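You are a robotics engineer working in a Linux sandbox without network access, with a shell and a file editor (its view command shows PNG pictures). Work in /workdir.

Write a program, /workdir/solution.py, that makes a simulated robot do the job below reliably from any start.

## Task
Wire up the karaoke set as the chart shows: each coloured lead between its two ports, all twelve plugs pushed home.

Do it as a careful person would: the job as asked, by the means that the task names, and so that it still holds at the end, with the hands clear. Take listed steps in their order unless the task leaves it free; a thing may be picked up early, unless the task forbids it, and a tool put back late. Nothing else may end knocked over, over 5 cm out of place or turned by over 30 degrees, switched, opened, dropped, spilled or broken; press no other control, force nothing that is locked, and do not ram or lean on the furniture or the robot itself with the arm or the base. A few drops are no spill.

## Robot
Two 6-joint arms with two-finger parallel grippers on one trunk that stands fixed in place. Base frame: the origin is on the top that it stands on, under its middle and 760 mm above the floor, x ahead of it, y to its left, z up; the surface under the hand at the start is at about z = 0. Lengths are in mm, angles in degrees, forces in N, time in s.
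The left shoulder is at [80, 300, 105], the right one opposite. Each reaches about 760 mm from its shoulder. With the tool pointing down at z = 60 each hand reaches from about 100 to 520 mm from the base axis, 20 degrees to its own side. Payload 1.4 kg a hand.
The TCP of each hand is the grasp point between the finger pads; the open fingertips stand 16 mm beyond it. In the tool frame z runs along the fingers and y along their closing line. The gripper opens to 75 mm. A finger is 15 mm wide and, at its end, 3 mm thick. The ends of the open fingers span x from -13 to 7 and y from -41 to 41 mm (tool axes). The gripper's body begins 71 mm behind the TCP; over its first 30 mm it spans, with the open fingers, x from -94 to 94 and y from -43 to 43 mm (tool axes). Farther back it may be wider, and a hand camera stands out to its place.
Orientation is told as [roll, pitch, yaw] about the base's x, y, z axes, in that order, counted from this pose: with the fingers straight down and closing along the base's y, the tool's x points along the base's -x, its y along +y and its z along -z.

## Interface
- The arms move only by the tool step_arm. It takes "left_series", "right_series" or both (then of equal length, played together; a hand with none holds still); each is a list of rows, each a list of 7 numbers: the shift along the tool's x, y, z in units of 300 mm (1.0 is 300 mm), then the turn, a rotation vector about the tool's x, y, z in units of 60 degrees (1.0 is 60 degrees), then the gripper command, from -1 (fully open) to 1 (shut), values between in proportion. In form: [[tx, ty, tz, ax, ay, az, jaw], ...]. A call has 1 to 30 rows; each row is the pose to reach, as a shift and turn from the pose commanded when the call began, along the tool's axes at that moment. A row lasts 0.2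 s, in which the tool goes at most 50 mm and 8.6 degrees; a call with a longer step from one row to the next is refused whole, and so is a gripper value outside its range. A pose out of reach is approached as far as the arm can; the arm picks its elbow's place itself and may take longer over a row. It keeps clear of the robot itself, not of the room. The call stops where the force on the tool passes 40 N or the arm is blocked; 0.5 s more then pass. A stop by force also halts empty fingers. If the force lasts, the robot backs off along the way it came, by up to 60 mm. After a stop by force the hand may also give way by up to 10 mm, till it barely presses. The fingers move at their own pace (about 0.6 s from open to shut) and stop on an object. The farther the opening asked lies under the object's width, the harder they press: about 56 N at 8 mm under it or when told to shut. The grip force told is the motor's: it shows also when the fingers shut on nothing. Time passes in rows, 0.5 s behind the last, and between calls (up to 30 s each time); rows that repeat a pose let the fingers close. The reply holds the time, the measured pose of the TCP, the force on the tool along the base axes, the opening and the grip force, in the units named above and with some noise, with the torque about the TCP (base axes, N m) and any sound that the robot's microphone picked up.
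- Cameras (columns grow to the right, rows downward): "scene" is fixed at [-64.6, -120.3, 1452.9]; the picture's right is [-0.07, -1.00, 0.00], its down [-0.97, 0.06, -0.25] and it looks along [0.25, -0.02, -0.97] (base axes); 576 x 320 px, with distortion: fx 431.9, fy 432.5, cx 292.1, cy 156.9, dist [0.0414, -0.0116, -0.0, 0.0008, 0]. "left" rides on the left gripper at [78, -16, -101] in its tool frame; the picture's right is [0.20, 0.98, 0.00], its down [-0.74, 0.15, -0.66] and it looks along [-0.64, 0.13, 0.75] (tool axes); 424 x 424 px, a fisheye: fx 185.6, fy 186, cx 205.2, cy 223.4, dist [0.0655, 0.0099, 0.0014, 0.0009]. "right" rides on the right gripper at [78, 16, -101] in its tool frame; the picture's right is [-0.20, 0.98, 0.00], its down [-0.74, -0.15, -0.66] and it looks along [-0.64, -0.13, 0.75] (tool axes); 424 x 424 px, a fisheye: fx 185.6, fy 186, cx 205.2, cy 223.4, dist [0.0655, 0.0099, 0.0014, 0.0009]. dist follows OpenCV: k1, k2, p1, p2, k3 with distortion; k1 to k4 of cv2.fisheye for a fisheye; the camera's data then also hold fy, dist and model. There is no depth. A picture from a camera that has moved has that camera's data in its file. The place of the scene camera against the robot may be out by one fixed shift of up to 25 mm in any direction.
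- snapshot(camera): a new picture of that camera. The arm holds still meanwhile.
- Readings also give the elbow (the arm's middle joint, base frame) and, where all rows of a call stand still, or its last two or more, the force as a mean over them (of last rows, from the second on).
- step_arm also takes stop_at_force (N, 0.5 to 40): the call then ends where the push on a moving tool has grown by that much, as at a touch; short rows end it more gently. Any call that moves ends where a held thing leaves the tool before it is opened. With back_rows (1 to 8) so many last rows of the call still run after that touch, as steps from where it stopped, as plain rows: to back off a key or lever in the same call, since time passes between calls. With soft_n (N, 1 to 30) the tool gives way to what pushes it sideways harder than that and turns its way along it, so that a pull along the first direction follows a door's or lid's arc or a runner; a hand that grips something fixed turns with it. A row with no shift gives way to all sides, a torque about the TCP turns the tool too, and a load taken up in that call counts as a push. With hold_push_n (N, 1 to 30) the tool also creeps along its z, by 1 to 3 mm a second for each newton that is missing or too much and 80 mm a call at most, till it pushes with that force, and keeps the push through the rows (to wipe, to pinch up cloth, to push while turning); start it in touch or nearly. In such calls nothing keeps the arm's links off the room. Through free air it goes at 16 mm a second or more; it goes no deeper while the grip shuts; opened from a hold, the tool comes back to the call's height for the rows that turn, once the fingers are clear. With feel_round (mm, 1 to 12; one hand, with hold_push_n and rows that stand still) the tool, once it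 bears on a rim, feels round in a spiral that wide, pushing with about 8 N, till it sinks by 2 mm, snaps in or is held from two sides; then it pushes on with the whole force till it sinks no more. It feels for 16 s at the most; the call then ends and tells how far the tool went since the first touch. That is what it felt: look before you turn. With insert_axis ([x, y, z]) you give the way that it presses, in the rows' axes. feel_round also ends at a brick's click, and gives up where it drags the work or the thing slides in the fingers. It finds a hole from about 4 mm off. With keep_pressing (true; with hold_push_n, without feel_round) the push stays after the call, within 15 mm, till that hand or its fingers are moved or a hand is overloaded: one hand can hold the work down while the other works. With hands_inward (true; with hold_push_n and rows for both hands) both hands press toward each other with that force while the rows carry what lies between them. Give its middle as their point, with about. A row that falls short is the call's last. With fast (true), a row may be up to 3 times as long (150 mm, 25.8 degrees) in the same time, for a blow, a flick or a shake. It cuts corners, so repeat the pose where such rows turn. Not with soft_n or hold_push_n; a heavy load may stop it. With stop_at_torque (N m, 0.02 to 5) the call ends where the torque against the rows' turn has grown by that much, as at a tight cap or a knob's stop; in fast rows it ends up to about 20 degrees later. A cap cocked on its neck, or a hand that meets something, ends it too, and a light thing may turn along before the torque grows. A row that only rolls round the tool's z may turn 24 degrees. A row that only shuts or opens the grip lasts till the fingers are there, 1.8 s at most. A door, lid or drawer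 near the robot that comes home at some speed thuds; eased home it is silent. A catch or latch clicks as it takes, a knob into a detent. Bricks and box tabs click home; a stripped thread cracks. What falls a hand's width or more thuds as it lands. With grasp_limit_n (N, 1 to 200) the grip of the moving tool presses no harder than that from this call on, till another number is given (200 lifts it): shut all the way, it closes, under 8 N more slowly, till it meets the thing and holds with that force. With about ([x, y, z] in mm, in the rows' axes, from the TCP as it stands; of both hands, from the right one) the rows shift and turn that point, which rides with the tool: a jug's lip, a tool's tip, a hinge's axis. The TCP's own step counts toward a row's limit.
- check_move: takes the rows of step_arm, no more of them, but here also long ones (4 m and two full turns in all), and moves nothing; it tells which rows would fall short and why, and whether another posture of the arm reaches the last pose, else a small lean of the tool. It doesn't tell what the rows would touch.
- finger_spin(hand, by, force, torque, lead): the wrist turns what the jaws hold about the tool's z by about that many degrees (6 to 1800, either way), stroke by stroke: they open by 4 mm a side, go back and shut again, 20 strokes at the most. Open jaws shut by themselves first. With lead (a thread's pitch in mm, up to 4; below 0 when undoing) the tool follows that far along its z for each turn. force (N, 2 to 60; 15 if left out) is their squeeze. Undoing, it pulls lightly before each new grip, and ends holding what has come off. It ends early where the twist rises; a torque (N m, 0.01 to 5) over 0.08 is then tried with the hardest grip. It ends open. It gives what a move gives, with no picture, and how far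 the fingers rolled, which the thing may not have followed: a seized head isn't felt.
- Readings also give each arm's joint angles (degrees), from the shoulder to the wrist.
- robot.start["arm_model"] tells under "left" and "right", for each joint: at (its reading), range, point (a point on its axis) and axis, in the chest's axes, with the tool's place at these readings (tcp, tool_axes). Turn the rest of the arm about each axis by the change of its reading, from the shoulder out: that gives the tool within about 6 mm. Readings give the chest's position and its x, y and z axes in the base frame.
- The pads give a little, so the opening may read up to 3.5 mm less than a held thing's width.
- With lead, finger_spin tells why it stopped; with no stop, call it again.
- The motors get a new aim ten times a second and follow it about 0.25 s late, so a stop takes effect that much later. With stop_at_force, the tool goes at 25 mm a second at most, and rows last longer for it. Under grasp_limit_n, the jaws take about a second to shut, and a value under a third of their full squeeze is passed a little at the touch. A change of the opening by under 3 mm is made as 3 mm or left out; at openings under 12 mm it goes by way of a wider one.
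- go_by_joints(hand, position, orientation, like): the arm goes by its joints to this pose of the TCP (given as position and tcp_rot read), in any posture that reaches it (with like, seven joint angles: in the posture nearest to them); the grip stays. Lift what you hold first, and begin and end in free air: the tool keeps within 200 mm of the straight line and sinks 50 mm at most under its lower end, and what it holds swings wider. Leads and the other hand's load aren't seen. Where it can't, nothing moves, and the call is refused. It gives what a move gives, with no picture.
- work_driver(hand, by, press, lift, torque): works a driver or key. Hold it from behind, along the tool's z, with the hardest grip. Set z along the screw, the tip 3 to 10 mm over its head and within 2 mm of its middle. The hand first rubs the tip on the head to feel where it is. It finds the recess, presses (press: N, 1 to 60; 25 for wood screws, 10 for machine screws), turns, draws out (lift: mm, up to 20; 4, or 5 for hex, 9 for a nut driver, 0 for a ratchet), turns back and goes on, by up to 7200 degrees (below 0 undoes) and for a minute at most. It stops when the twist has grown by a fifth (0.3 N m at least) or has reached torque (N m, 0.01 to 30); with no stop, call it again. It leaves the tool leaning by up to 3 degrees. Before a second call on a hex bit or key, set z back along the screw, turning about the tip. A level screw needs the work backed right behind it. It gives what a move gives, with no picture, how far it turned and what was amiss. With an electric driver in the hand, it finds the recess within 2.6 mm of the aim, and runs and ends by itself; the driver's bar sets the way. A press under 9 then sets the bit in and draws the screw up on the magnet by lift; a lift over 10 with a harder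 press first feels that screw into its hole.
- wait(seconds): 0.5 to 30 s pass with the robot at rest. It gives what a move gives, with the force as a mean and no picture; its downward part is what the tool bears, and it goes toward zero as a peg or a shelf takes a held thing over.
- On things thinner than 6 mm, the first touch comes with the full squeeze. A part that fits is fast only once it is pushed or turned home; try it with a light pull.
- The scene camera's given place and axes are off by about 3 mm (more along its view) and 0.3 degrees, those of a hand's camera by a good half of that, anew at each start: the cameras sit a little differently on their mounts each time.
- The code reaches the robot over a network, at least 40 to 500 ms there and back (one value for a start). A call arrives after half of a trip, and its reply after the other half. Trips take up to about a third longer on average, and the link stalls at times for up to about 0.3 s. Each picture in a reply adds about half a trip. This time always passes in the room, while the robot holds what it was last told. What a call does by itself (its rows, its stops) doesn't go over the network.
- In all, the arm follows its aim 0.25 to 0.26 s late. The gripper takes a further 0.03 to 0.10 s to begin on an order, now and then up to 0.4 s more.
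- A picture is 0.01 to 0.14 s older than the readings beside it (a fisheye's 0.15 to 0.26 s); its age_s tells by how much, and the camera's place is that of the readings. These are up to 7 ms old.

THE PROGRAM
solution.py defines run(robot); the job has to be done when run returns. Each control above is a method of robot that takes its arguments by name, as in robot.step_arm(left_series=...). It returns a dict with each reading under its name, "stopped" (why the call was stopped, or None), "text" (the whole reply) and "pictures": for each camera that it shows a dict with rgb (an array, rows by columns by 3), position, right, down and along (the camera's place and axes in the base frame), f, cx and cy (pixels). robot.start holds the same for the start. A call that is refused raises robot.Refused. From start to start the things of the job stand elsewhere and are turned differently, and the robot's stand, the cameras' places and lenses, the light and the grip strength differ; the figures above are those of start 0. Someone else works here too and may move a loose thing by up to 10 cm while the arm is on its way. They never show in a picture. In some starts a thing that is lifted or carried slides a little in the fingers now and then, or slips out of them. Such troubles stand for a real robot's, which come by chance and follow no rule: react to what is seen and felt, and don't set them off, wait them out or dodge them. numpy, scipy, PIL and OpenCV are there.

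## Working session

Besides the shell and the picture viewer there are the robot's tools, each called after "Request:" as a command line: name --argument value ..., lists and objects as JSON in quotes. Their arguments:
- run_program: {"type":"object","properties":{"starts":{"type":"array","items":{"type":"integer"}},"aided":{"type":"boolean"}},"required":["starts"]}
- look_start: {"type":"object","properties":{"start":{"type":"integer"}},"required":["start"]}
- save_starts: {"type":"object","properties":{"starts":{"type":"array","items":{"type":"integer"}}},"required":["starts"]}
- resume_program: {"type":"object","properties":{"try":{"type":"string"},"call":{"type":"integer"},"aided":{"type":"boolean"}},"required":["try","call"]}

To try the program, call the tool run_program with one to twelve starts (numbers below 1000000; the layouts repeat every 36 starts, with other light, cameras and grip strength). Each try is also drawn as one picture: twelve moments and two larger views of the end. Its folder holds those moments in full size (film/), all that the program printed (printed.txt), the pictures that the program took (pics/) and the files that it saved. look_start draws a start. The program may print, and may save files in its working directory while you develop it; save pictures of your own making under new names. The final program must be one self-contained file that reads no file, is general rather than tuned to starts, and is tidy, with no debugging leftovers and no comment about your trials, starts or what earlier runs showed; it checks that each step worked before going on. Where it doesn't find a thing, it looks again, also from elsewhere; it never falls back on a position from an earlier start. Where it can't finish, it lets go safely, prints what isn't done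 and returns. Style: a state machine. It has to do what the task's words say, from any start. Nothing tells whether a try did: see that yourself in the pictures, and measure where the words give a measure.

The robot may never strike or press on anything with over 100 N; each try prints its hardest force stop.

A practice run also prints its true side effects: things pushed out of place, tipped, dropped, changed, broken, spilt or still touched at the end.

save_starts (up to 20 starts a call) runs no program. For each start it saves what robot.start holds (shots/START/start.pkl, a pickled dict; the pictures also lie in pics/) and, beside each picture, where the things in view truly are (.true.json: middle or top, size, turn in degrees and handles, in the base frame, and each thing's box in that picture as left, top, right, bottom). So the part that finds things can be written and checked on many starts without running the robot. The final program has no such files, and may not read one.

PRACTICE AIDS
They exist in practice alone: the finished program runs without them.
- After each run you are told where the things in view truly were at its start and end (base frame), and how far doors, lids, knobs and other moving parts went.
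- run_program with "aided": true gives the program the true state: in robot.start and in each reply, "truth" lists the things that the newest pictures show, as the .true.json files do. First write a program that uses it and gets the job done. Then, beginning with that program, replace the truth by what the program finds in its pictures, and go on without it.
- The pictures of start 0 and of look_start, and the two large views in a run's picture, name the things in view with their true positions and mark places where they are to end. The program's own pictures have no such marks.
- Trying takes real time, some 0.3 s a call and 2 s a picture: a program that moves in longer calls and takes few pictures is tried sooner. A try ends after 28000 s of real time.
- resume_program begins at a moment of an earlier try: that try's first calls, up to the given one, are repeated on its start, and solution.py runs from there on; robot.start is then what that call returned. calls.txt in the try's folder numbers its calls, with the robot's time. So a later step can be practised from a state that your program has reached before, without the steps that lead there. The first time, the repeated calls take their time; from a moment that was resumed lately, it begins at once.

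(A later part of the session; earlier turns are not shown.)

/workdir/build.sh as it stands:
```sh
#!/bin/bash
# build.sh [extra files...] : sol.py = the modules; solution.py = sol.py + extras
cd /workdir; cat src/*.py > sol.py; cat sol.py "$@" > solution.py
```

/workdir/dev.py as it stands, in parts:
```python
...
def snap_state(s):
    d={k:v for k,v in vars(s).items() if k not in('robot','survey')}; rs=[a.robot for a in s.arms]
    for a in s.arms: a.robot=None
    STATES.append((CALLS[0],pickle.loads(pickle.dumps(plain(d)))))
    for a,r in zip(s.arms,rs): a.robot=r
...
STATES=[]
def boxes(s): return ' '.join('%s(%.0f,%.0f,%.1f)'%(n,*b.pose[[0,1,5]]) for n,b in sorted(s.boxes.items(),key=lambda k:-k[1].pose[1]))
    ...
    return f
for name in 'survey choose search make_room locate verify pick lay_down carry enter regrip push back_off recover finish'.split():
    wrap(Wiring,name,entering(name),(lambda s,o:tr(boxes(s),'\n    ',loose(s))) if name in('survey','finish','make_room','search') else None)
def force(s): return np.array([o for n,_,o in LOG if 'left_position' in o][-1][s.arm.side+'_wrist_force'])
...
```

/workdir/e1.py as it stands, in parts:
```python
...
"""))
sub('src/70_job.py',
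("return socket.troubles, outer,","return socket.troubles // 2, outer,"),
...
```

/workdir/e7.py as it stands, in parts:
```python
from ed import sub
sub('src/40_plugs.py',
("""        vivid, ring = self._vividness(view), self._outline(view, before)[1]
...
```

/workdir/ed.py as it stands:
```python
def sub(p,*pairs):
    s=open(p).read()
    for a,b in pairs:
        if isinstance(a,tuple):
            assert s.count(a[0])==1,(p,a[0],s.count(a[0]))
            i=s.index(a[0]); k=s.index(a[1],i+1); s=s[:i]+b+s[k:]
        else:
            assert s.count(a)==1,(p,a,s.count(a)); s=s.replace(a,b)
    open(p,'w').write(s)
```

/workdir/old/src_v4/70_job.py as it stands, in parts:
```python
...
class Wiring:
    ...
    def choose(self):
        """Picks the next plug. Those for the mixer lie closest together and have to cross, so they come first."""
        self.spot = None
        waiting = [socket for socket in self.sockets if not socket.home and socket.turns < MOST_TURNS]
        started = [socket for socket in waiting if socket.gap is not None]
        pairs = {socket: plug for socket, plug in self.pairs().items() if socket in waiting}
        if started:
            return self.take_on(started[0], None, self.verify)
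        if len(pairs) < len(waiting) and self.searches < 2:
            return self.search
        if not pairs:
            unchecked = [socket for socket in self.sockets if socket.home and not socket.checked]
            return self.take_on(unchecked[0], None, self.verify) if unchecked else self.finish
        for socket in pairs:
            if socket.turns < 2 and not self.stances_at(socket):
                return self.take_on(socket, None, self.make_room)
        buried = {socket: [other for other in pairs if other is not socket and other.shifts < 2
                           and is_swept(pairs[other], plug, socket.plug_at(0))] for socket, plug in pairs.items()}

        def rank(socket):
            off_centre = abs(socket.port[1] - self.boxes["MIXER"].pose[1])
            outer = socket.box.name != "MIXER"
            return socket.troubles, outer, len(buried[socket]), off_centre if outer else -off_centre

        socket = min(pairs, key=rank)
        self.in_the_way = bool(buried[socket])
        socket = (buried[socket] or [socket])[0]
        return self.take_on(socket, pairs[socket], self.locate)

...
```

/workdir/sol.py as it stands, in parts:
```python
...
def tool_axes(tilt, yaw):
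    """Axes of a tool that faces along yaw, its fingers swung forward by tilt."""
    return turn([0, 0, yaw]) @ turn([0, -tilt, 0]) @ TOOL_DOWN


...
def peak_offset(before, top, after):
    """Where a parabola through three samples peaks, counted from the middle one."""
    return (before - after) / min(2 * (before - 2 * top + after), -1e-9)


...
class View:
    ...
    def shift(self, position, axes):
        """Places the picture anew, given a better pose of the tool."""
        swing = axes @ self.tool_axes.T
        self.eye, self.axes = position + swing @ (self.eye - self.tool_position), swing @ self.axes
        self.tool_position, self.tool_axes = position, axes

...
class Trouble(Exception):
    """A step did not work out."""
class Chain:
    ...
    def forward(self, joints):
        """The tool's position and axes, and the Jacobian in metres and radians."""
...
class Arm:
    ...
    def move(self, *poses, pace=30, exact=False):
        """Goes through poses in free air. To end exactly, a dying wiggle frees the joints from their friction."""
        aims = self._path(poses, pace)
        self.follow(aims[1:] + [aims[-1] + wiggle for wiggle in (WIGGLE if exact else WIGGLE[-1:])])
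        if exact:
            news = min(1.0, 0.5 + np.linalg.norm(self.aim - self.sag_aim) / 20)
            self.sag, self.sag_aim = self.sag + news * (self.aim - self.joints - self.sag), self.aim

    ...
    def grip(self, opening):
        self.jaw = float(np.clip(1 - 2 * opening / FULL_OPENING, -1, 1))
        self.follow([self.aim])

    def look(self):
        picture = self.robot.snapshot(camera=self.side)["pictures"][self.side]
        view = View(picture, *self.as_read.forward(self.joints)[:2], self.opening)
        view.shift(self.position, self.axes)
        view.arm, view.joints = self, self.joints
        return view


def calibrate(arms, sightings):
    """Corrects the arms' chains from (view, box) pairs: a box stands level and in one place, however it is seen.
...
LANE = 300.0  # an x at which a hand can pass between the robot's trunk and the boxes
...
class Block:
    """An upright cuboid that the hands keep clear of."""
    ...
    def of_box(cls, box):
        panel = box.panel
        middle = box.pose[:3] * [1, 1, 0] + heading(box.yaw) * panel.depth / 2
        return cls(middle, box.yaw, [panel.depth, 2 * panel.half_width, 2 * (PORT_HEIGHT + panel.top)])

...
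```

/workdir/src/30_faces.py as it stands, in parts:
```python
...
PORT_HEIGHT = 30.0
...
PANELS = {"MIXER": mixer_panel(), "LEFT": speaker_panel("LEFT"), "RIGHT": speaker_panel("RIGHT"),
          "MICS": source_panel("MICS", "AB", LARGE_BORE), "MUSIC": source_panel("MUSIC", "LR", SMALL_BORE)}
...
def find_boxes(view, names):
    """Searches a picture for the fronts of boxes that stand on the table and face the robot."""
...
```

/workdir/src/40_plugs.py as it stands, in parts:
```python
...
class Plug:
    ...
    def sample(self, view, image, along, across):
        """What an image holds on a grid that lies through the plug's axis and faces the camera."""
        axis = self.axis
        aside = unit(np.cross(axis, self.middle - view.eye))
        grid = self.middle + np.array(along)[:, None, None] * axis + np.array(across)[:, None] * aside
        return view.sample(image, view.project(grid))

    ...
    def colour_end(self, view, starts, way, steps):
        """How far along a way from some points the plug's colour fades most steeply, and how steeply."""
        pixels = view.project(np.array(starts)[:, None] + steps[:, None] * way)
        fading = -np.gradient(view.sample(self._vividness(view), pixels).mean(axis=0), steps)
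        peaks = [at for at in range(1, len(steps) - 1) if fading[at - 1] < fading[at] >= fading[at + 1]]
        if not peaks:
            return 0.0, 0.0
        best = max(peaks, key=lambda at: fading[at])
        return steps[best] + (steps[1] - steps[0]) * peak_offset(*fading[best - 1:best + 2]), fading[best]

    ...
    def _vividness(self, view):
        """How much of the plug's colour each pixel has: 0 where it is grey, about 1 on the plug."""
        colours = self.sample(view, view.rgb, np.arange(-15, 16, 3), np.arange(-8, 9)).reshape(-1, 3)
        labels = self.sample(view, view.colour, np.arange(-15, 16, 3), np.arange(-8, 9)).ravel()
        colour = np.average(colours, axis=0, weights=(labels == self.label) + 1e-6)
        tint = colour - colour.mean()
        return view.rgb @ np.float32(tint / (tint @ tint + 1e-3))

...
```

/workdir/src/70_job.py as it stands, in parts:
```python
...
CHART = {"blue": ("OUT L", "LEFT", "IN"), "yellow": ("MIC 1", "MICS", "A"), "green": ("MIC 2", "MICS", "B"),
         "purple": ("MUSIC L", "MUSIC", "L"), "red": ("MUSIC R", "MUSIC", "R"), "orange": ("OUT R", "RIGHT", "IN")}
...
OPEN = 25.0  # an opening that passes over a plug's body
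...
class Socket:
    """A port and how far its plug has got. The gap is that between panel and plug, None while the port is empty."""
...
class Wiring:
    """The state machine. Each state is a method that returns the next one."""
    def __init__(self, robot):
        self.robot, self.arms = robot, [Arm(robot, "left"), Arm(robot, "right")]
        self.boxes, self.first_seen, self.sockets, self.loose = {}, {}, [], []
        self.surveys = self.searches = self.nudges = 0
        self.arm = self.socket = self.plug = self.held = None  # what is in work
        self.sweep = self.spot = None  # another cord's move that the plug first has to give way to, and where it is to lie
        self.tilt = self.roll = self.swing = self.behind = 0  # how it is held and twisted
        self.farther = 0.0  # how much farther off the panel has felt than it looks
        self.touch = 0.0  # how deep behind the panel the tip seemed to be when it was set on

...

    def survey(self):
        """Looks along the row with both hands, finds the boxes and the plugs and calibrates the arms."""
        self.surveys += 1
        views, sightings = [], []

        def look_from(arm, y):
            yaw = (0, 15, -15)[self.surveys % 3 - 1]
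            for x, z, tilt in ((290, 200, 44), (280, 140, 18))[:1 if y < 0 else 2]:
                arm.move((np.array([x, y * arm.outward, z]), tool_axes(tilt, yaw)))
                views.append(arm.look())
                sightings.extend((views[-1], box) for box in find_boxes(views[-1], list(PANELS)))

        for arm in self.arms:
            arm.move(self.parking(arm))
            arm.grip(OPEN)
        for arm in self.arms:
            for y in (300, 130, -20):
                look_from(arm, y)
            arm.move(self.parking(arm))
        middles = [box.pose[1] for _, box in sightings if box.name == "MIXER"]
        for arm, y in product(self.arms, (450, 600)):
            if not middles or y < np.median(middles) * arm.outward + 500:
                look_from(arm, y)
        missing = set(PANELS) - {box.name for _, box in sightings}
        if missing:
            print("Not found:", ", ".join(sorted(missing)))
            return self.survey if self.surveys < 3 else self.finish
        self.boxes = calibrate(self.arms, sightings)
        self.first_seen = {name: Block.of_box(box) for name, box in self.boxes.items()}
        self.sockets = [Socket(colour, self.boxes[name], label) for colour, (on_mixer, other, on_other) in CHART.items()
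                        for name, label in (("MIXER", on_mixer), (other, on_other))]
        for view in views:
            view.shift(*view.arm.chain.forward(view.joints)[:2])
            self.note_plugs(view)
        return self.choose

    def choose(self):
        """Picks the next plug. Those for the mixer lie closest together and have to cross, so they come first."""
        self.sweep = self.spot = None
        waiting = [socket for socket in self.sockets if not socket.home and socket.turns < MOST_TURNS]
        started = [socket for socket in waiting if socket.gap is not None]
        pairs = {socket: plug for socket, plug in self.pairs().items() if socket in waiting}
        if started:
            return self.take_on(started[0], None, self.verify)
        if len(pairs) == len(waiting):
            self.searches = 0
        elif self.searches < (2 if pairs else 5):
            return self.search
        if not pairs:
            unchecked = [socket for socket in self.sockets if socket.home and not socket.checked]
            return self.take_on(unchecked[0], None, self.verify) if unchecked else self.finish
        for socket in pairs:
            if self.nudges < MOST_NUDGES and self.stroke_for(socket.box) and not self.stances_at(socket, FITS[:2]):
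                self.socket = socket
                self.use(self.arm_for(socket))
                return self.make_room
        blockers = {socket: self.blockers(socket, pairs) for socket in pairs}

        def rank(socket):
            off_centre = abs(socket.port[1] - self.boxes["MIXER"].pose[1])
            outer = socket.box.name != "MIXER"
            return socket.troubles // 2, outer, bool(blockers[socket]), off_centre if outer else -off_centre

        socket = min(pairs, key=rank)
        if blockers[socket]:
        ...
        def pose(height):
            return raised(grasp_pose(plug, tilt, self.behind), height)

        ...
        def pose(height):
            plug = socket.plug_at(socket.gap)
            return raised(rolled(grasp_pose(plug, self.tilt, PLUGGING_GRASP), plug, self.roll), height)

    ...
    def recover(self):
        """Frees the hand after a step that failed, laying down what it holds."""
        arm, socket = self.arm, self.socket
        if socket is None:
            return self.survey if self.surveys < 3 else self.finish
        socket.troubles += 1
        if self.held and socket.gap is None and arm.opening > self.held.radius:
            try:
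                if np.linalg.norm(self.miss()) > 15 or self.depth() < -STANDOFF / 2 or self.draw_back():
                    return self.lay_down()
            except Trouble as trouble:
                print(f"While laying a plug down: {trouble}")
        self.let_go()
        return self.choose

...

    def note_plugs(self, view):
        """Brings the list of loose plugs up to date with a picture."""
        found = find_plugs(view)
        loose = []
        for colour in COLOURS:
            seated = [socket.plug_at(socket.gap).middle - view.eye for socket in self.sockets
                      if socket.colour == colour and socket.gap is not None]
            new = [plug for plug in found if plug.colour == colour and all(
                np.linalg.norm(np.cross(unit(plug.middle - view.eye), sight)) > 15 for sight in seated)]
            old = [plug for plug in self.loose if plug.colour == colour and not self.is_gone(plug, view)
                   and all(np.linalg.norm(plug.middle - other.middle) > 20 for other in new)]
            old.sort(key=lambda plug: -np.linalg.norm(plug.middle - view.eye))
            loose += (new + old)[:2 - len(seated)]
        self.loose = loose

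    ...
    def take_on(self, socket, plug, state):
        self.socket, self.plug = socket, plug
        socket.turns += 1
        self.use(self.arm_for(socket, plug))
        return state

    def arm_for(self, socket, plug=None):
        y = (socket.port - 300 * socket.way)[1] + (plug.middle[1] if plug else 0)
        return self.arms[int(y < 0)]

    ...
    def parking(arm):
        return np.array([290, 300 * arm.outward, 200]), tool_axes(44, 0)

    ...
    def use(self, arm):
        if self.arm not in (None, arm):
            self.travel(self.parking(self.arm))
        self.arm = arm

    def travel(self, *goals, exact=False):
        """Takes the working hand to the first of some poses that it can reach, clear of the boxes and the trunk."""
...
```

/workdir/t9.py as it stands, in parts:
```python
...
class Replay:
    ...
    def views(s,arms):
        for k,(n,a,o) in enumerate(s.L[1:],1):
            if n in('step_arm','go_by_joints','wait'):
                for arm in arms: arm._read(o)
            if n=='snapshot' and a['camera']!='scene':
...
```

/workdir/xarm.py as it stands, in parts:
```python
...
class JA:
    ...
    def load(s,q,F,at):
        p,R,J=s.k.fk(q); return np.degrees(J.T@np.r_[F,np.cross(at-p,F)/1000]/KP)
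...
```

```bash
cd /workdir && cat > t55.py <<'EOF'
import pickle,numpy as np,collections,math
from sol import peak_offset
np.set_printoptions(precision=1,suppress=True,linewidth=200)
O,M=[],[]
for f in('p1.pkl','p2.pkl'):
    a,b=pickle.load(open(f,'rb')); O+=a; M+=b
def end(steps,prof,floor=None):
    fading=-np.gradient(prof,steps)
    peaks=[at for at in range(1,len(steps)-1) if fading[at-1]<fading[at]>=fading[at+1]]
    if floor is not None: peaks=[at for at in peaks if prof[:max(at-floor[1],1)].min()>floor[0]]
    if not peaks: return 0,0
    best=max(peaks,key=lambda at:fading[at]); return steps[best]+.25*peak_offset(*fading[best-1:best+2]),fading[best]
if __name__=='__main__':
  G=collections.defaultdict(list)
  for o in O: G[o[:2]].append(o)
  for floor in(None,(.1,6),(.1,4),(.15,6),(.12,8)):
    print('floor',floor); err=collections.defaultdict(list); first=collections.defaultdict(list)
    for k,g in G.items():
        r=[end(o[6],o[7],floor) for o in g]; p=[math.degrees((a-.3)/32) for a,s in r if s>.2]
        key=(g[0][3],g[0][4]=='MIXER'); first[key].append(len(p)>0); err[key]+=p
    for k in sorted(err): e=np.array(err[k]); print('  ',k,len(e),'grasps with any %.2f'%np.mean(first[k]),len(e) and np.percentile(e,[0,5,50,95,100]))
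    e=collections.defaultdict(list)
    for m in M:
        if m[4]: f,s=end(m[6],m[7],floor); e[m[2],m[3]=='MIXER'].append((m[5]-f,s))
    for k in sorted(e):
        a=np.array(e[k]); print('     M',k,len(a),'unsharp',(a[:,1]<.08).sum(),np.percentile(a[a[:,1]>=.08,0],[0,5,50,95,100]))
EOF
python t55.py
```

```text
floor None
   ('blue', False) 72 grasps with any 1.00 [-4.  -3.3 -2.3 -1.1 -0.6]
   ('blue', True) 70 grasps with any 1.00 [-4.6 -3.1 -1.8  6.2  7.5]
   ('green', False) 82 grasps with any 1.00 [-4.6 -3.3 -1.8  2.2  4.1]
   ('green', True) 49 grasps with any 0.73 [-3.8 -3.5 -2.4 -1.4 -1.1]
   ('orange', False) 72 grasps with any 1.00 [-4.  -2.6 -1.8 -0.5 -0.4]
   ('orange', True) 55 grasps with any 0.79 [-4.4 -4.2 -2.6  5.1  5.3]
   ('purple', False) 79 grasps with any 1.00 [-4.5 -3.3 -1.5  3.5  6.7]
   ('purple', True) 63 grasps with any 1.00 [-4.1 -3.6 -0.6  7.4  7.9]
   ('red', False) 71 grasps with any 1.00 [-3.5 -2.9 -1.9  6.4  6.5]
   ('red', True) 76 grasps with any 1.00 [-3.6 -3.1 -2.1  1.9  4.3]
   ('yellow', False) 71 grasps with any 1.00 [-4.4 -3.9 -2.2  1.   1.4]
   ('yellow', True) 59 grasps with any 1.00 [-4.6 -3.9 -2.4 -1.3 -0.8]
     M ('blue', False) 22 unsharp 0 [-1.8 -1.3 -0.4  0.3  0.4]
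     M ('blue', True) 33 unsharp 0 [-1.7 -1.3 -0.4  0.5  0.7]
     M ('green', False) 40 unsharp 0 [-2.1 -1.4 -0.4  0.5  0.7]
     M ('green', True) 32 unsharp 0 [-0.5 -0.3  0.3  1.4  1.8]
     M ('orange', False) 23 unsharp 0 [-2.2 -1.9 -0.5  0.5  0.7]
     M ('orange', True) 28 unsharp 0 [-0.8 -0.5  0.4  1.5  1.8]
     M ('purple', False) 38 unsharp 0 [-1.6 -1.6 -0.5  0.5  0.7]
     M ('purple', True) 36 unsharp 0 [-3.4 -3.1 -1.7 -0.3 -0.2]
     M ('red', False) 29 unsharp 0 [-1.9 -1.7 -0.3  0.3  0.3]
     M ('red', True) 54 unsharp 0 [-1.4 -0.7  0.2  1.   1.4]
     M ('yellow', False) 28 unsharp 0 [-1.8 -1.4 -0.6  0.4  0.7]
     M ('yellow', True) 50 unsharp 2 [-1.4 -1.1  0.3  1.5  2.1]
floor (0.1, 6)
   ('blue', False) 72 grasps with any 1.00 [-4.  -3.3 -2.3 -1.1 -0.6]
   ('blue', True) 56 grasps with any 1.00 [-4.6 -3.3 -2.2  1.2  2.3]
   ('green', False) 82 grasps with any 1.00 [-4.6 -3.3 -1.8  2.2  4.1]
   ('green', True) 49 grasps with any 0.73 [-3.8 -3.5 -2.4 -1.4 -1.1]
   ('orange', False) 72 grasps with any 1.00 [-4.  -2.6 -1.8 -0.5 -0.4]
   ('orange', True) 55 grasps with any 0.79 [-4.4 -4.2 -2.6  5.1  5.3]
   ('purple', False) 79 grasps with any 1.00 [-4.5 -3.3 -1.5  3.5  6.7]
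   ('purple', True) 37 grasps with any 1.00 [-4.1 -3.7 -2.6 -1.1 -0.6]
   ('red', False) 71 grasps with any 1.00 [-3.5 -2.9 -1.9  6.4  6.5]
   ('red', True) 76 grasps with any 1.00 [-3.6 -3.1 -2.1  1.9  4.3]
   ('yellow', False) 71 grasps with any 1.00 [-4.4 -3.9 -2.2  1.   1.4]
   ('yellow', True) 59 grasps with any 1.00 [-4.6 -3.9 -2.4 -1.3 -0.8]
     M ('blue', False) 22 unsharp 0 [-1.8 -1.3 -0.4  0.3  0.4]
     M ('blue', True) 33 unsharp 0 [-1.7 -1.3 -0.4  0.5  0.7]
     M ('green', False) 40 unsharp 0 [-2.1 -1.4 -0.4  0.5  0.7]
     M ('green', True) 32 unsharp 0 [-0.5 -0.3  0.3  1.4  1.8]
     M ('orange', False) 23 unsharp 0 [-2.2 -1.9 -0.5  0.5  0.7]
     M ('orange', True) 28 unsharp 0 [-0.8 -0.5  0.4  1.5  1.8]
     M ('purple', False) 38 unsharp 0 [-1.6 -1.6 -0.5  0.5  0.7]
     M ('purple', True) 36 unsharp 0 [-3.4 -3.1 -1.7 -0.3 -0.2]
     M ('red', False) 29 unsharp 0 [-1.9 -1.7 -0.3  0.3  0.3]
     M ('red', True) 54 unsharp 0 [-1.4 -0.7  0.2  1.   1.4]
     M ('yellow', False) 28 unsharp 0 [-1.8 -1.4 -0.6  0.4  0.7]
     M ('yellow', True) 50 unsharp 2 [-1.4 -1.1  0.3  1.5  2.1]
floor (0.1, 4)
   ('blue', False) 72 grasps with any 1.00 [-4.  -3.3 -2.3 -1.1 -0.6]
   ('blue', True) 53 grasps with any 1.00 [-4.6 -3.3 -2.2  0.2  1.2]
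   ('green', False) 82 grasps with any 1.00 [-4.6 -3.3 -1.8  2.2  4.1]
   ('green', True) 49 grasps with any 0.73 [-3.8 -3.5 -2.4 -1.4 -1.1]
   ('orange', False) 72 grasps with any 1.00 [-4.  -2.6 -1.8 -0.5 -0.4]
   ('orange', True) 55 grasps with any 0.79 [-4.4 -4.2 -2.6  5.1  5.3]
   ('purple', False) 79 grasps with any 1.00 [-4.5 -3.3 -1.5  3.5  6.7]
   ('purple', True) 37 grasps with any 1.00 [-4.1 -3.7 -2.6 -1.1 -0.6]
   ('red', False) 71 grasps with any 1.00 [-3.5 -2.9 -1.9  6.4  6.5]
   ('red', True) 76 grasps with any 1.00 [-3.6 -3.1 -2.1  1.9  4.3]
   ('yellow', False) 71 grasps with any 1.00 [-4.4 -3.9 -2.2  1.   1.4]
   ('yellow', True) 59 grasps with any 1.00 [-4.6 -3.9 -2.4 -1.3 -0.8]
     M ('blue', False) 22 unsharp 0 [-1.8 -1.3 -0.4  0.3  0.4]
     M ('blue', True) 33 unsharp 0 [-1.7 -1.3 -0.4  0.5  0.7]
     M ('green', False) 40 unsharp 0 [-2.1 -1.4 -0.4  0.5  0.7]
     M ('green', True) 32 unsharp 0 [-0.5 -0.3  0.3  1.4  1.8]
     M ('orange', False) 23 unsharp 0 [-2.2 -1.9 -0.5  0.5  0.7]
     M ('orange', True) 28 unsharp 0 [-0.8 -0.5  0.4  1.5  1.8]
     M ('purple', False) 38 unsharp 0 [-1.6 -1.6 -0.5  0.5  0.7]
     M ('purple', True) 36 unsharp 0 [-3.2 -2.6 -1.7 -0.3 -0.2]
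     M ('red', False) 29 unsharp 0 [-1.9 -1.7 -0.3  0.3  0.3]
     M ('red', True) 54 unsharp 0 [-1.4 -0.7  0.2  1.   1.4]
     M ('yellow', False) 28 unsharp 0 [-1.8 -1.4 -0.6  0.4  0.7]
     M ('yellow', True) 50 unsharp 2 [-1.4 -1.1  0.3  1.5  2.1]
floor (0.15, 6)
   ('blue', False) 72 grasps with any 1.00 [-4.  -3.3 -2.3 -1.1 -0.6]
   ('blue', True) 53 grasps with any 0.93 [-4.6 -3.3 -2.2  0.9  1.4]
   ('green', False) 82 grasps with any 1.00 [-4.6 -3.3 -1.8  2.2  4.1]
   ('green', True) 49 grasps with any 0.73 [-3.8 -3.5 -2.4 -1.4 -1.1]
   ('orange', False) 72 grasps with any 1.00 [-4.  -2.6 -1.8 -0.5 -0.4]
   ('orange', True) 55 grasps with any 0.79 [-4.4 -4.2 -2.6  5.1  5.3]
   ('purple', False) 79 grasps with any 1.00 [-4.5 -3.3 -1.5  3.5  6.7]
   ('purple', True) 37 grasps with any 1.00 [-4.1 -3.7 -2.6 -1.1 -0.6]
   ('red', False) 71 grasps with any 1.00 [-3.5 -2.9 -1.9  6.4  6.5]
   ('red', True) 76 grasps with any 1.00 [-3.6 -3.1 -2.1  1.9  4.3]
   ('yellow', False) 71 grasps with any 1.00 [-4.4 -3.9 -2.2  1.   1.4]
   ('yellow', True) 59 grasps with any 1.00 [-4.6 -3.9 -2.4 -1.3 -0.8]
     M ('blue', False) 22 unsharp 0 [-1.8 -1.3 -0.4  0.3  0.4]
     M ('blue', True) 33 unsharp 0 [-1.7 -1.3 -0.4  0.5  0.7]
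     M ('green', False) 40 unsharp 0 [-2.1 -1.4 -0.4  0.5  0.7]
     M ('green', True) 32 unsharp 0 [-0.5 -0.3  0.3  1.4  1.8]
     M ('orange', False) 23 unsharp 0 [-2.2 -1.9 -0.5  0.5  0.7]
     M ('orange', True) 28 unsharp 0 [-0.8 -0.5  0.4  1.5  1.8]
     M ('purple', False) 38 unsharp 0 [-1.6 -1.6 -0.5  0.5  0.7]
     M ('purple', True) 36 unsharp 0 [-3.4 -3.1 -1.7 -0.3 -0.2]
     M ('red', False) 29 unsharp 0 [-1.9 -1.7 -0.3  0.3  0.3]
     M ('red', True) 54 unsharp 0 [-1.4 -0.7  0.2  1.   1.4]
     M ('yellow', False) 28 unsharp 0 [-1.8 -1.4 -0.6  0.4  0.7]
     M ('yellow', True) 50 unsharp 2 [-1.4 -1.1  0.3  1.5  2.1]
floor (0.12, 8)
   ('blue', False) 72 grasps with any 1.00 [-4.  -3.3 -2.3 -1.1 -0.6]
   ('blue', True) 57 grasps with any 1.00 [-4.6 -3.3 -2.2  1.6  2.8]
   ('green', False) 82 grasps with any 1.00 [-4.6 -3.3 -1.8  2.2  4.1]
   ('green', True) 49 grasps with any 0.73 [-3.8 -3.5 -2.4 -1.4 -1.1]
   ('orange', False) 72 grasps with any 1.00 [-4.  -2.6 -1.8 -0.5 -0.4]
   ('orange', True) 55 grasps with any 0.79 [-4.4 -4.2 -2.6  5.1  5.3]
   ('purple', False) 79 grasps with any 1.00 [-4.5 -3.3 -1.5  3.5  6.7]
   ('purple', True) 38 grasps with any 1.00 [-4.1 -3.7 -2.6  2.2  2.8]
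   ('red', False) 71 grasps with any 1.00 [-3.5 -2.9 -1.9  6.4  6.5]
   ('red', True) 76 grasps with any 1.00 [-3.6 -3.1 -2.1  1.9  4.3]
   ('yellow', False) 71 grasps with any 1.00 [-4.4 -3.9 -2.2  1.   1.4]
   ('yellow', True) 59 grasps with any 1.00 [-4.6 -3.9 -2.4 -1.3 -0.8]
     M ('blue', False) 22 unsharp 0 [-1.8 -1.3 -0.4  0.3  0.4]
     M ('blue', True) 33 unsharp 0 [-1.7 -1.3 -0.4  0.5  0.7]
     M ('green', False) 40 unsharp 0 [-2.1 -1.4 -0.4  0.5  0.7]
     M ('green', True) 32 unsharp 0 [-0.5 -0.3  0.3  1.4  1.8]
     M ('orange', False) 23 unsharp 0 [-2.2 -1.9 -0.5  0.5  0.7]
     M ('orange', True) 28 unsharp 0 [-0.8 -0.5  0.4  1.5  1.8]
     M ('purple', False) 38 unsharp 0 [-1.6 -1.6 -0.5  0.5  0.7]
     M ('purple', True) 36 unsharp 0 [-3.4 -3.1 -1.7 -0.3 -0.2]
     M ('red', False) 29 unsharp 0 [-1.9 -1.7 -0.3  0.3  0.3]
     M ('red', True) 54 unsharp 0 [-1.4 -0.7  0.2  1.   1.4]
     M ('yellow', False) 28 unsharp 0 [-1.8 -1.4 -0.6  0.4  0.7]
     M ('yellow', True) 50 unsharp 2 [-1.4 -1.1  0.3  1.5  2.1]
```

```bash
cd /workdir && cat > t56.py <<'EOF'
from t55 import *
G=collections.defaultdict(list)
for o in O: G[o[:2]].append(o)
for k,g in G.items():
    r=[end(o[6],o[7],(.1,4)) for o in g]; p=[math.degrees((a-.3)/32) for a,s in r if s>.2]
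    if p and (max(p)>.5 or np.ptp(p)>2.5): print(k,g[0][3],g[0][4],' '.join('%d:%.1f%s'%(o[2],math.degrees((a-.3)/32),'' if s>.2 else '?') for o,(a,s) in zip(g,r)))
EOF
python t56.py | cut -c1-260
```

```text
('046_start138', 592) red MUSIC 599:5.6 601:5.4 603:5.3 605:5.5 607:5.6
('046_start89', 162) orange MIXER 169:3.4 171:4.1 173:3.7 175:3.5 177:3.3
('046_start61', 515) red MUSIC 522:1.6 524:1.8 526:1.8 528:1.8 530:1.7
('041_start62', 329) blue MIXER 336:-1.9 338:-0.7 340:0.8 342:-2.5? 344:-0.7
('041_start62', 466) purple MUSIC 473:1.0 475:1.2 477:-0.3 479:1.6 481:1.8
('041_start94', 569) green MICS 576:-4.6 578:-2.7 580:-2.6 582:-2.5 584:-1.9
('041_start66', 361) purple MIXER 368:-2.7 370:-3.1 372:-3.6 374:-3.3 376:-2.1 386:-1.6 388:-1.7 390:-1.9 392:-0.6 394:-1.2
('041_start66', 1022) purple MUSIC 1023:6.7
('045_start102', 120) red MIXER 127:-4.0? 129:-2.2 131:-2.9 133:-0.9 135:-0.3 145:-0.3 147:-0.6 149:-0.3 151:1.1 153:0.9
('045_start102', 219) blue MIXER 226:-2.2 228:-0.9 230:-0.9 232:0.8 234:-1.9? 236:-0.9?
('045_start102', 425) green MICS 432:-3.0? 434:-3.2 436:-1.4 438:1.3? 440:-1.6 450:-1.5 452:-1.4 454:0.8? 456:0.6? 458:-1.1 468:0.7 470:1.0 472:0.6 474:1.3 476:-0.7 486:0.9 488:1.8 490:1.0 492:0.0 494:1.5
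('045_start102', 706) purple MUSIC 713:1.5 715:1.5 717:1.6 719:0.1 721:3.6?
('045_start102', 747) red MUSIC 754:6.5 756:6.5 758:6.3 760:6.5 762:6.4
('045_start46', 674) blue LEFT 681:-4.0 683:-3.1 685:-3.1 687:-1.3 689:-2.0 691:-2.0
('045_start53', 164) orange MIXER 171:3.7 173:5.2 175:5.2 177:5.1 179:5.3
('045_start53', 541) blue MIXER 548:-3.6 550:-2.2 552:-2.2 554:-2.6 556:-0.4
('045_start56', 94) red MIXER 101:-3.8? 103:-2.5 105:-2.1 107:-2.0 109:-2.1 119:-0.9 121:-1.4 123:-1.1 125:0.6 127:-0.1
('045_start56', 400) blue MIXER 407:-1.7 409:-2.0? 411:1.2 413:-3.3? 415:-3.6?
('040_start37', 139) blue MIXER 146:-3.2 148:-1.6 150:-1.7 152:-1.7 154:-0.1
('040_start37', 317) red MIXER 324:3.8? 326:4.3 328:4.3 330:4.2 332:4.1
('040_start39', 109) yellow MIXER 116:-3.3 118:-1.4 120:-2.0 122:-1.6 124:-0.8
('040_start39', 474) green MICS 481:4.1 483:4.0 485:2.9 487:2.2 489:2.8
('040_start39', 563) yellow MICS 570:1.3 572:1.1 574:0.9 576:1.2 578:1.4
('040_start79', 594) purple MUSIC 601:3.9 603:3.5 605:3.8 607:3.9 609:3.5
```

```bash
cd /workdir && cat > e2.py <<'EOF'
from ed import sub
sub('src/40_plugs.py',
("""        fading = -np.gradient(view.sample(self._vividness(view), pixels).mean(axis=0), steps)
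        peaks = [at for at in range(1, len(steps) - 1) if fading[at - 1] < fading[at] >= fading[at + 1]]
""","""        vivid = view.sample(self._vividness(view), pixels).mean(axis=0)
        fading = -np.gradient(vivid, steps)
        peaks = [at for at in range(1, len(steps) - 1)
                 if fading[at - 1] < fading[at] >= fading[at + 1] and vivid[:max(at - 4, 1)].min() > 0.1]
"""))
sub('src/70_job.py',
("""        self.boxes, self.first_seen, self.sockets, self.loose = {}, {}, [], []
""","""        self.views, self.sightings = [], []  # the pictures of the survey, and the boxes in them
        self.boxes, self.first_seen, self.sockets, self.loose = {}, {}, [], []
"""),
(("    def survey(self):","    def choose(self):"),
'''    def survey(self):
        """Looks along the row with both hands for the boxes."""
        self.surveys += 1

        def look_from(arm, y):
            yaw = (0, 15, -15)[self.surveys % 3 - 1]
            for x, z, tilt in ((290, 200, 44), (280, 140, 18))[:1 if y < 0 else 2]:
                arm.move((np.array([x, y * arm.outward, z]), tool_axes(tilt, yaw)))
                self.look_for_boxes(arm)

        for arm in self.arms:
            arm.move(self.parking(arm))
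            arm.grip(OPEN)
        for arm in self.arms:
            for y in (300, 130, -20):
                look_from(arm, y)
            arm.move(self.parking(arm))
        middles = [box.pose[1] for _, box in self.sightings if box.name == "MIXER"]
        for arm, y in product(self.arms, (450, 600)):
            if not middles or y < np.median(middles) * arm.outward + 500:
                look_from(arm, y)
        return self.peer if self.unseen() and self.sightings else self.take_stock

    def peer(self):
        """Looks into the gaps in the row for a box that stands half hidden behind another."""
        self.boxes = calibrate(self.arms, self.sightings)
        row = sorted(self.boxes.values(), key=lambda box: box.pose[1])
        for aside, (right, left) in product((0, 45, -45), zip(row, row[1:])):
            low, high = right.pose[1] + right.panel.half_width, left.pose[1] - left.panel.half_width
            if self.unseen() and high - low > 120:
                y, z = (low + high) / 2 + aside, PORT_HEIGHT + max(PANELS[name].top for name in self.unseen()) + 55
                self.use(self.arms[int(y < 0)])
                self.travel(*[(np.array([x, y, z]), tool_axes(44, aside / 3)) for x in (420, 360, LANE)])
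                self.look_for_boxes(self.arm)
        self.use(None)
        return self.take_stock

    def take_stock(self):
        """Calibrates the arms by the boxes, and notes the ports and the loose plugs."""
        if self.unseen():
            raise Trouble(f"{' and '.join(self.unseen())} not found")
        self.boxes = calibrate(self.arms, self.sightings)
        self.first_seen = {name: Block.of_box(box) for name, box in self.boxes.items()}
        self.sockets = [Socket(colour, self.boxes[name], label) for colour, (on_mixer, other, on_other) in CHART.items()
                        for name, label in (("MIXER", on_mixer), (other, on_other))]
        for view in self.views:
            view.shift(*view.arm.chain.forward(view.joints)[:2])
            self.note_plugs(view)
        return self.choose

'''),
("""        if socket is None:
            return self.survey if self.surveys < 3 else self.finish
""","""        if socket is None:
            return self.choose if self.sockets else self.survey if self.surveys < 3 else self.finish
"""),
("""    def note_plugs(self, view):
""","""    def look_for_boxes(self, arm):
        view = arm.look()
        self.views.append(view)
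        self.sightings += [(view, box) for box in find_boxes(view, list(PANELS))]

    def unseen(self):
        return sorted(set(PANELS) - {box.name for _, box in self.sightings})

    def note_plugs(self, view):
"""))
sub('dev.py',
("k not in('robot','survey')}","k not in('robot','survey','views','sightings')}"),
("'survey choose search","'survey peer take_stock choose search"),
("if name in('survey','finish'","if name in('take_stock','finish'"))
EOF
python e2.py && ./build.sh dev.py && python chk.py; grep -n "def recover" -A18 src/70_job.py; grep -n "def use" -A5 src/70_job.py
```

```text
undefined set()
unused set()
attrs set()
unused defs {'__str__'}
381:    def recover(self):
382-        """Frees the hand after a step that failed, laying down what it holds."""
383-        arm, socket = self.arm, self.socket
384-        if socket is None:
385-            return self.choose if self.sockets else self.survey if self.surveys < 3 else self.finish
386-        socket.troubles += 1
387-        if self.held and socket.gap is None and arm.opening > self.held.radius:
388-            try:
389-                if np.linalg.norm(self.miss()) > 15 or self.depth() < -STANDOFF / 2 or self.draw_back():
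390-                    return self.lay_down()
391-            except Trouble as trouble:
392-                print(f"While laying a plug down: {trouble}")
393-        self.let_go()
394-        return self.choose
395-
396-    def finish(self):
397-        for socket in self.sockets:
398-            if not socket.home:
399-                print(f"Not done: {socket} is {'not plugged in' if socket.gap is None else 'not pushed home'}.")
581:    def use(self, arm):
582-        if self.arm not in (None, arm):
583-            self.travel(self.parking(self.arm))
584-        self.arm = arm
585-
586-    def travel(self, *goals, exact=False):
```

```bash
cd /workdir && python - <<'EOF'
from ed import sub
sub('src/70_job.py',
("""                self.socket = socket
                self.use(self.arm_for(socket))
                return self.make_room
""","""                return self.take_on(socket, None, self.make_room)
"""))
EOF
cat > x3.py <<'EOF'
def _stop(s): snap_state(s); STATES[-1]+=('choose',)
Wiring.choose=_stop
EOF
./build.sh dev.py x3.py && python chk.py
```

```text
undefined set()
unused set()
attrs set()
unused defs {'__str__'}
```

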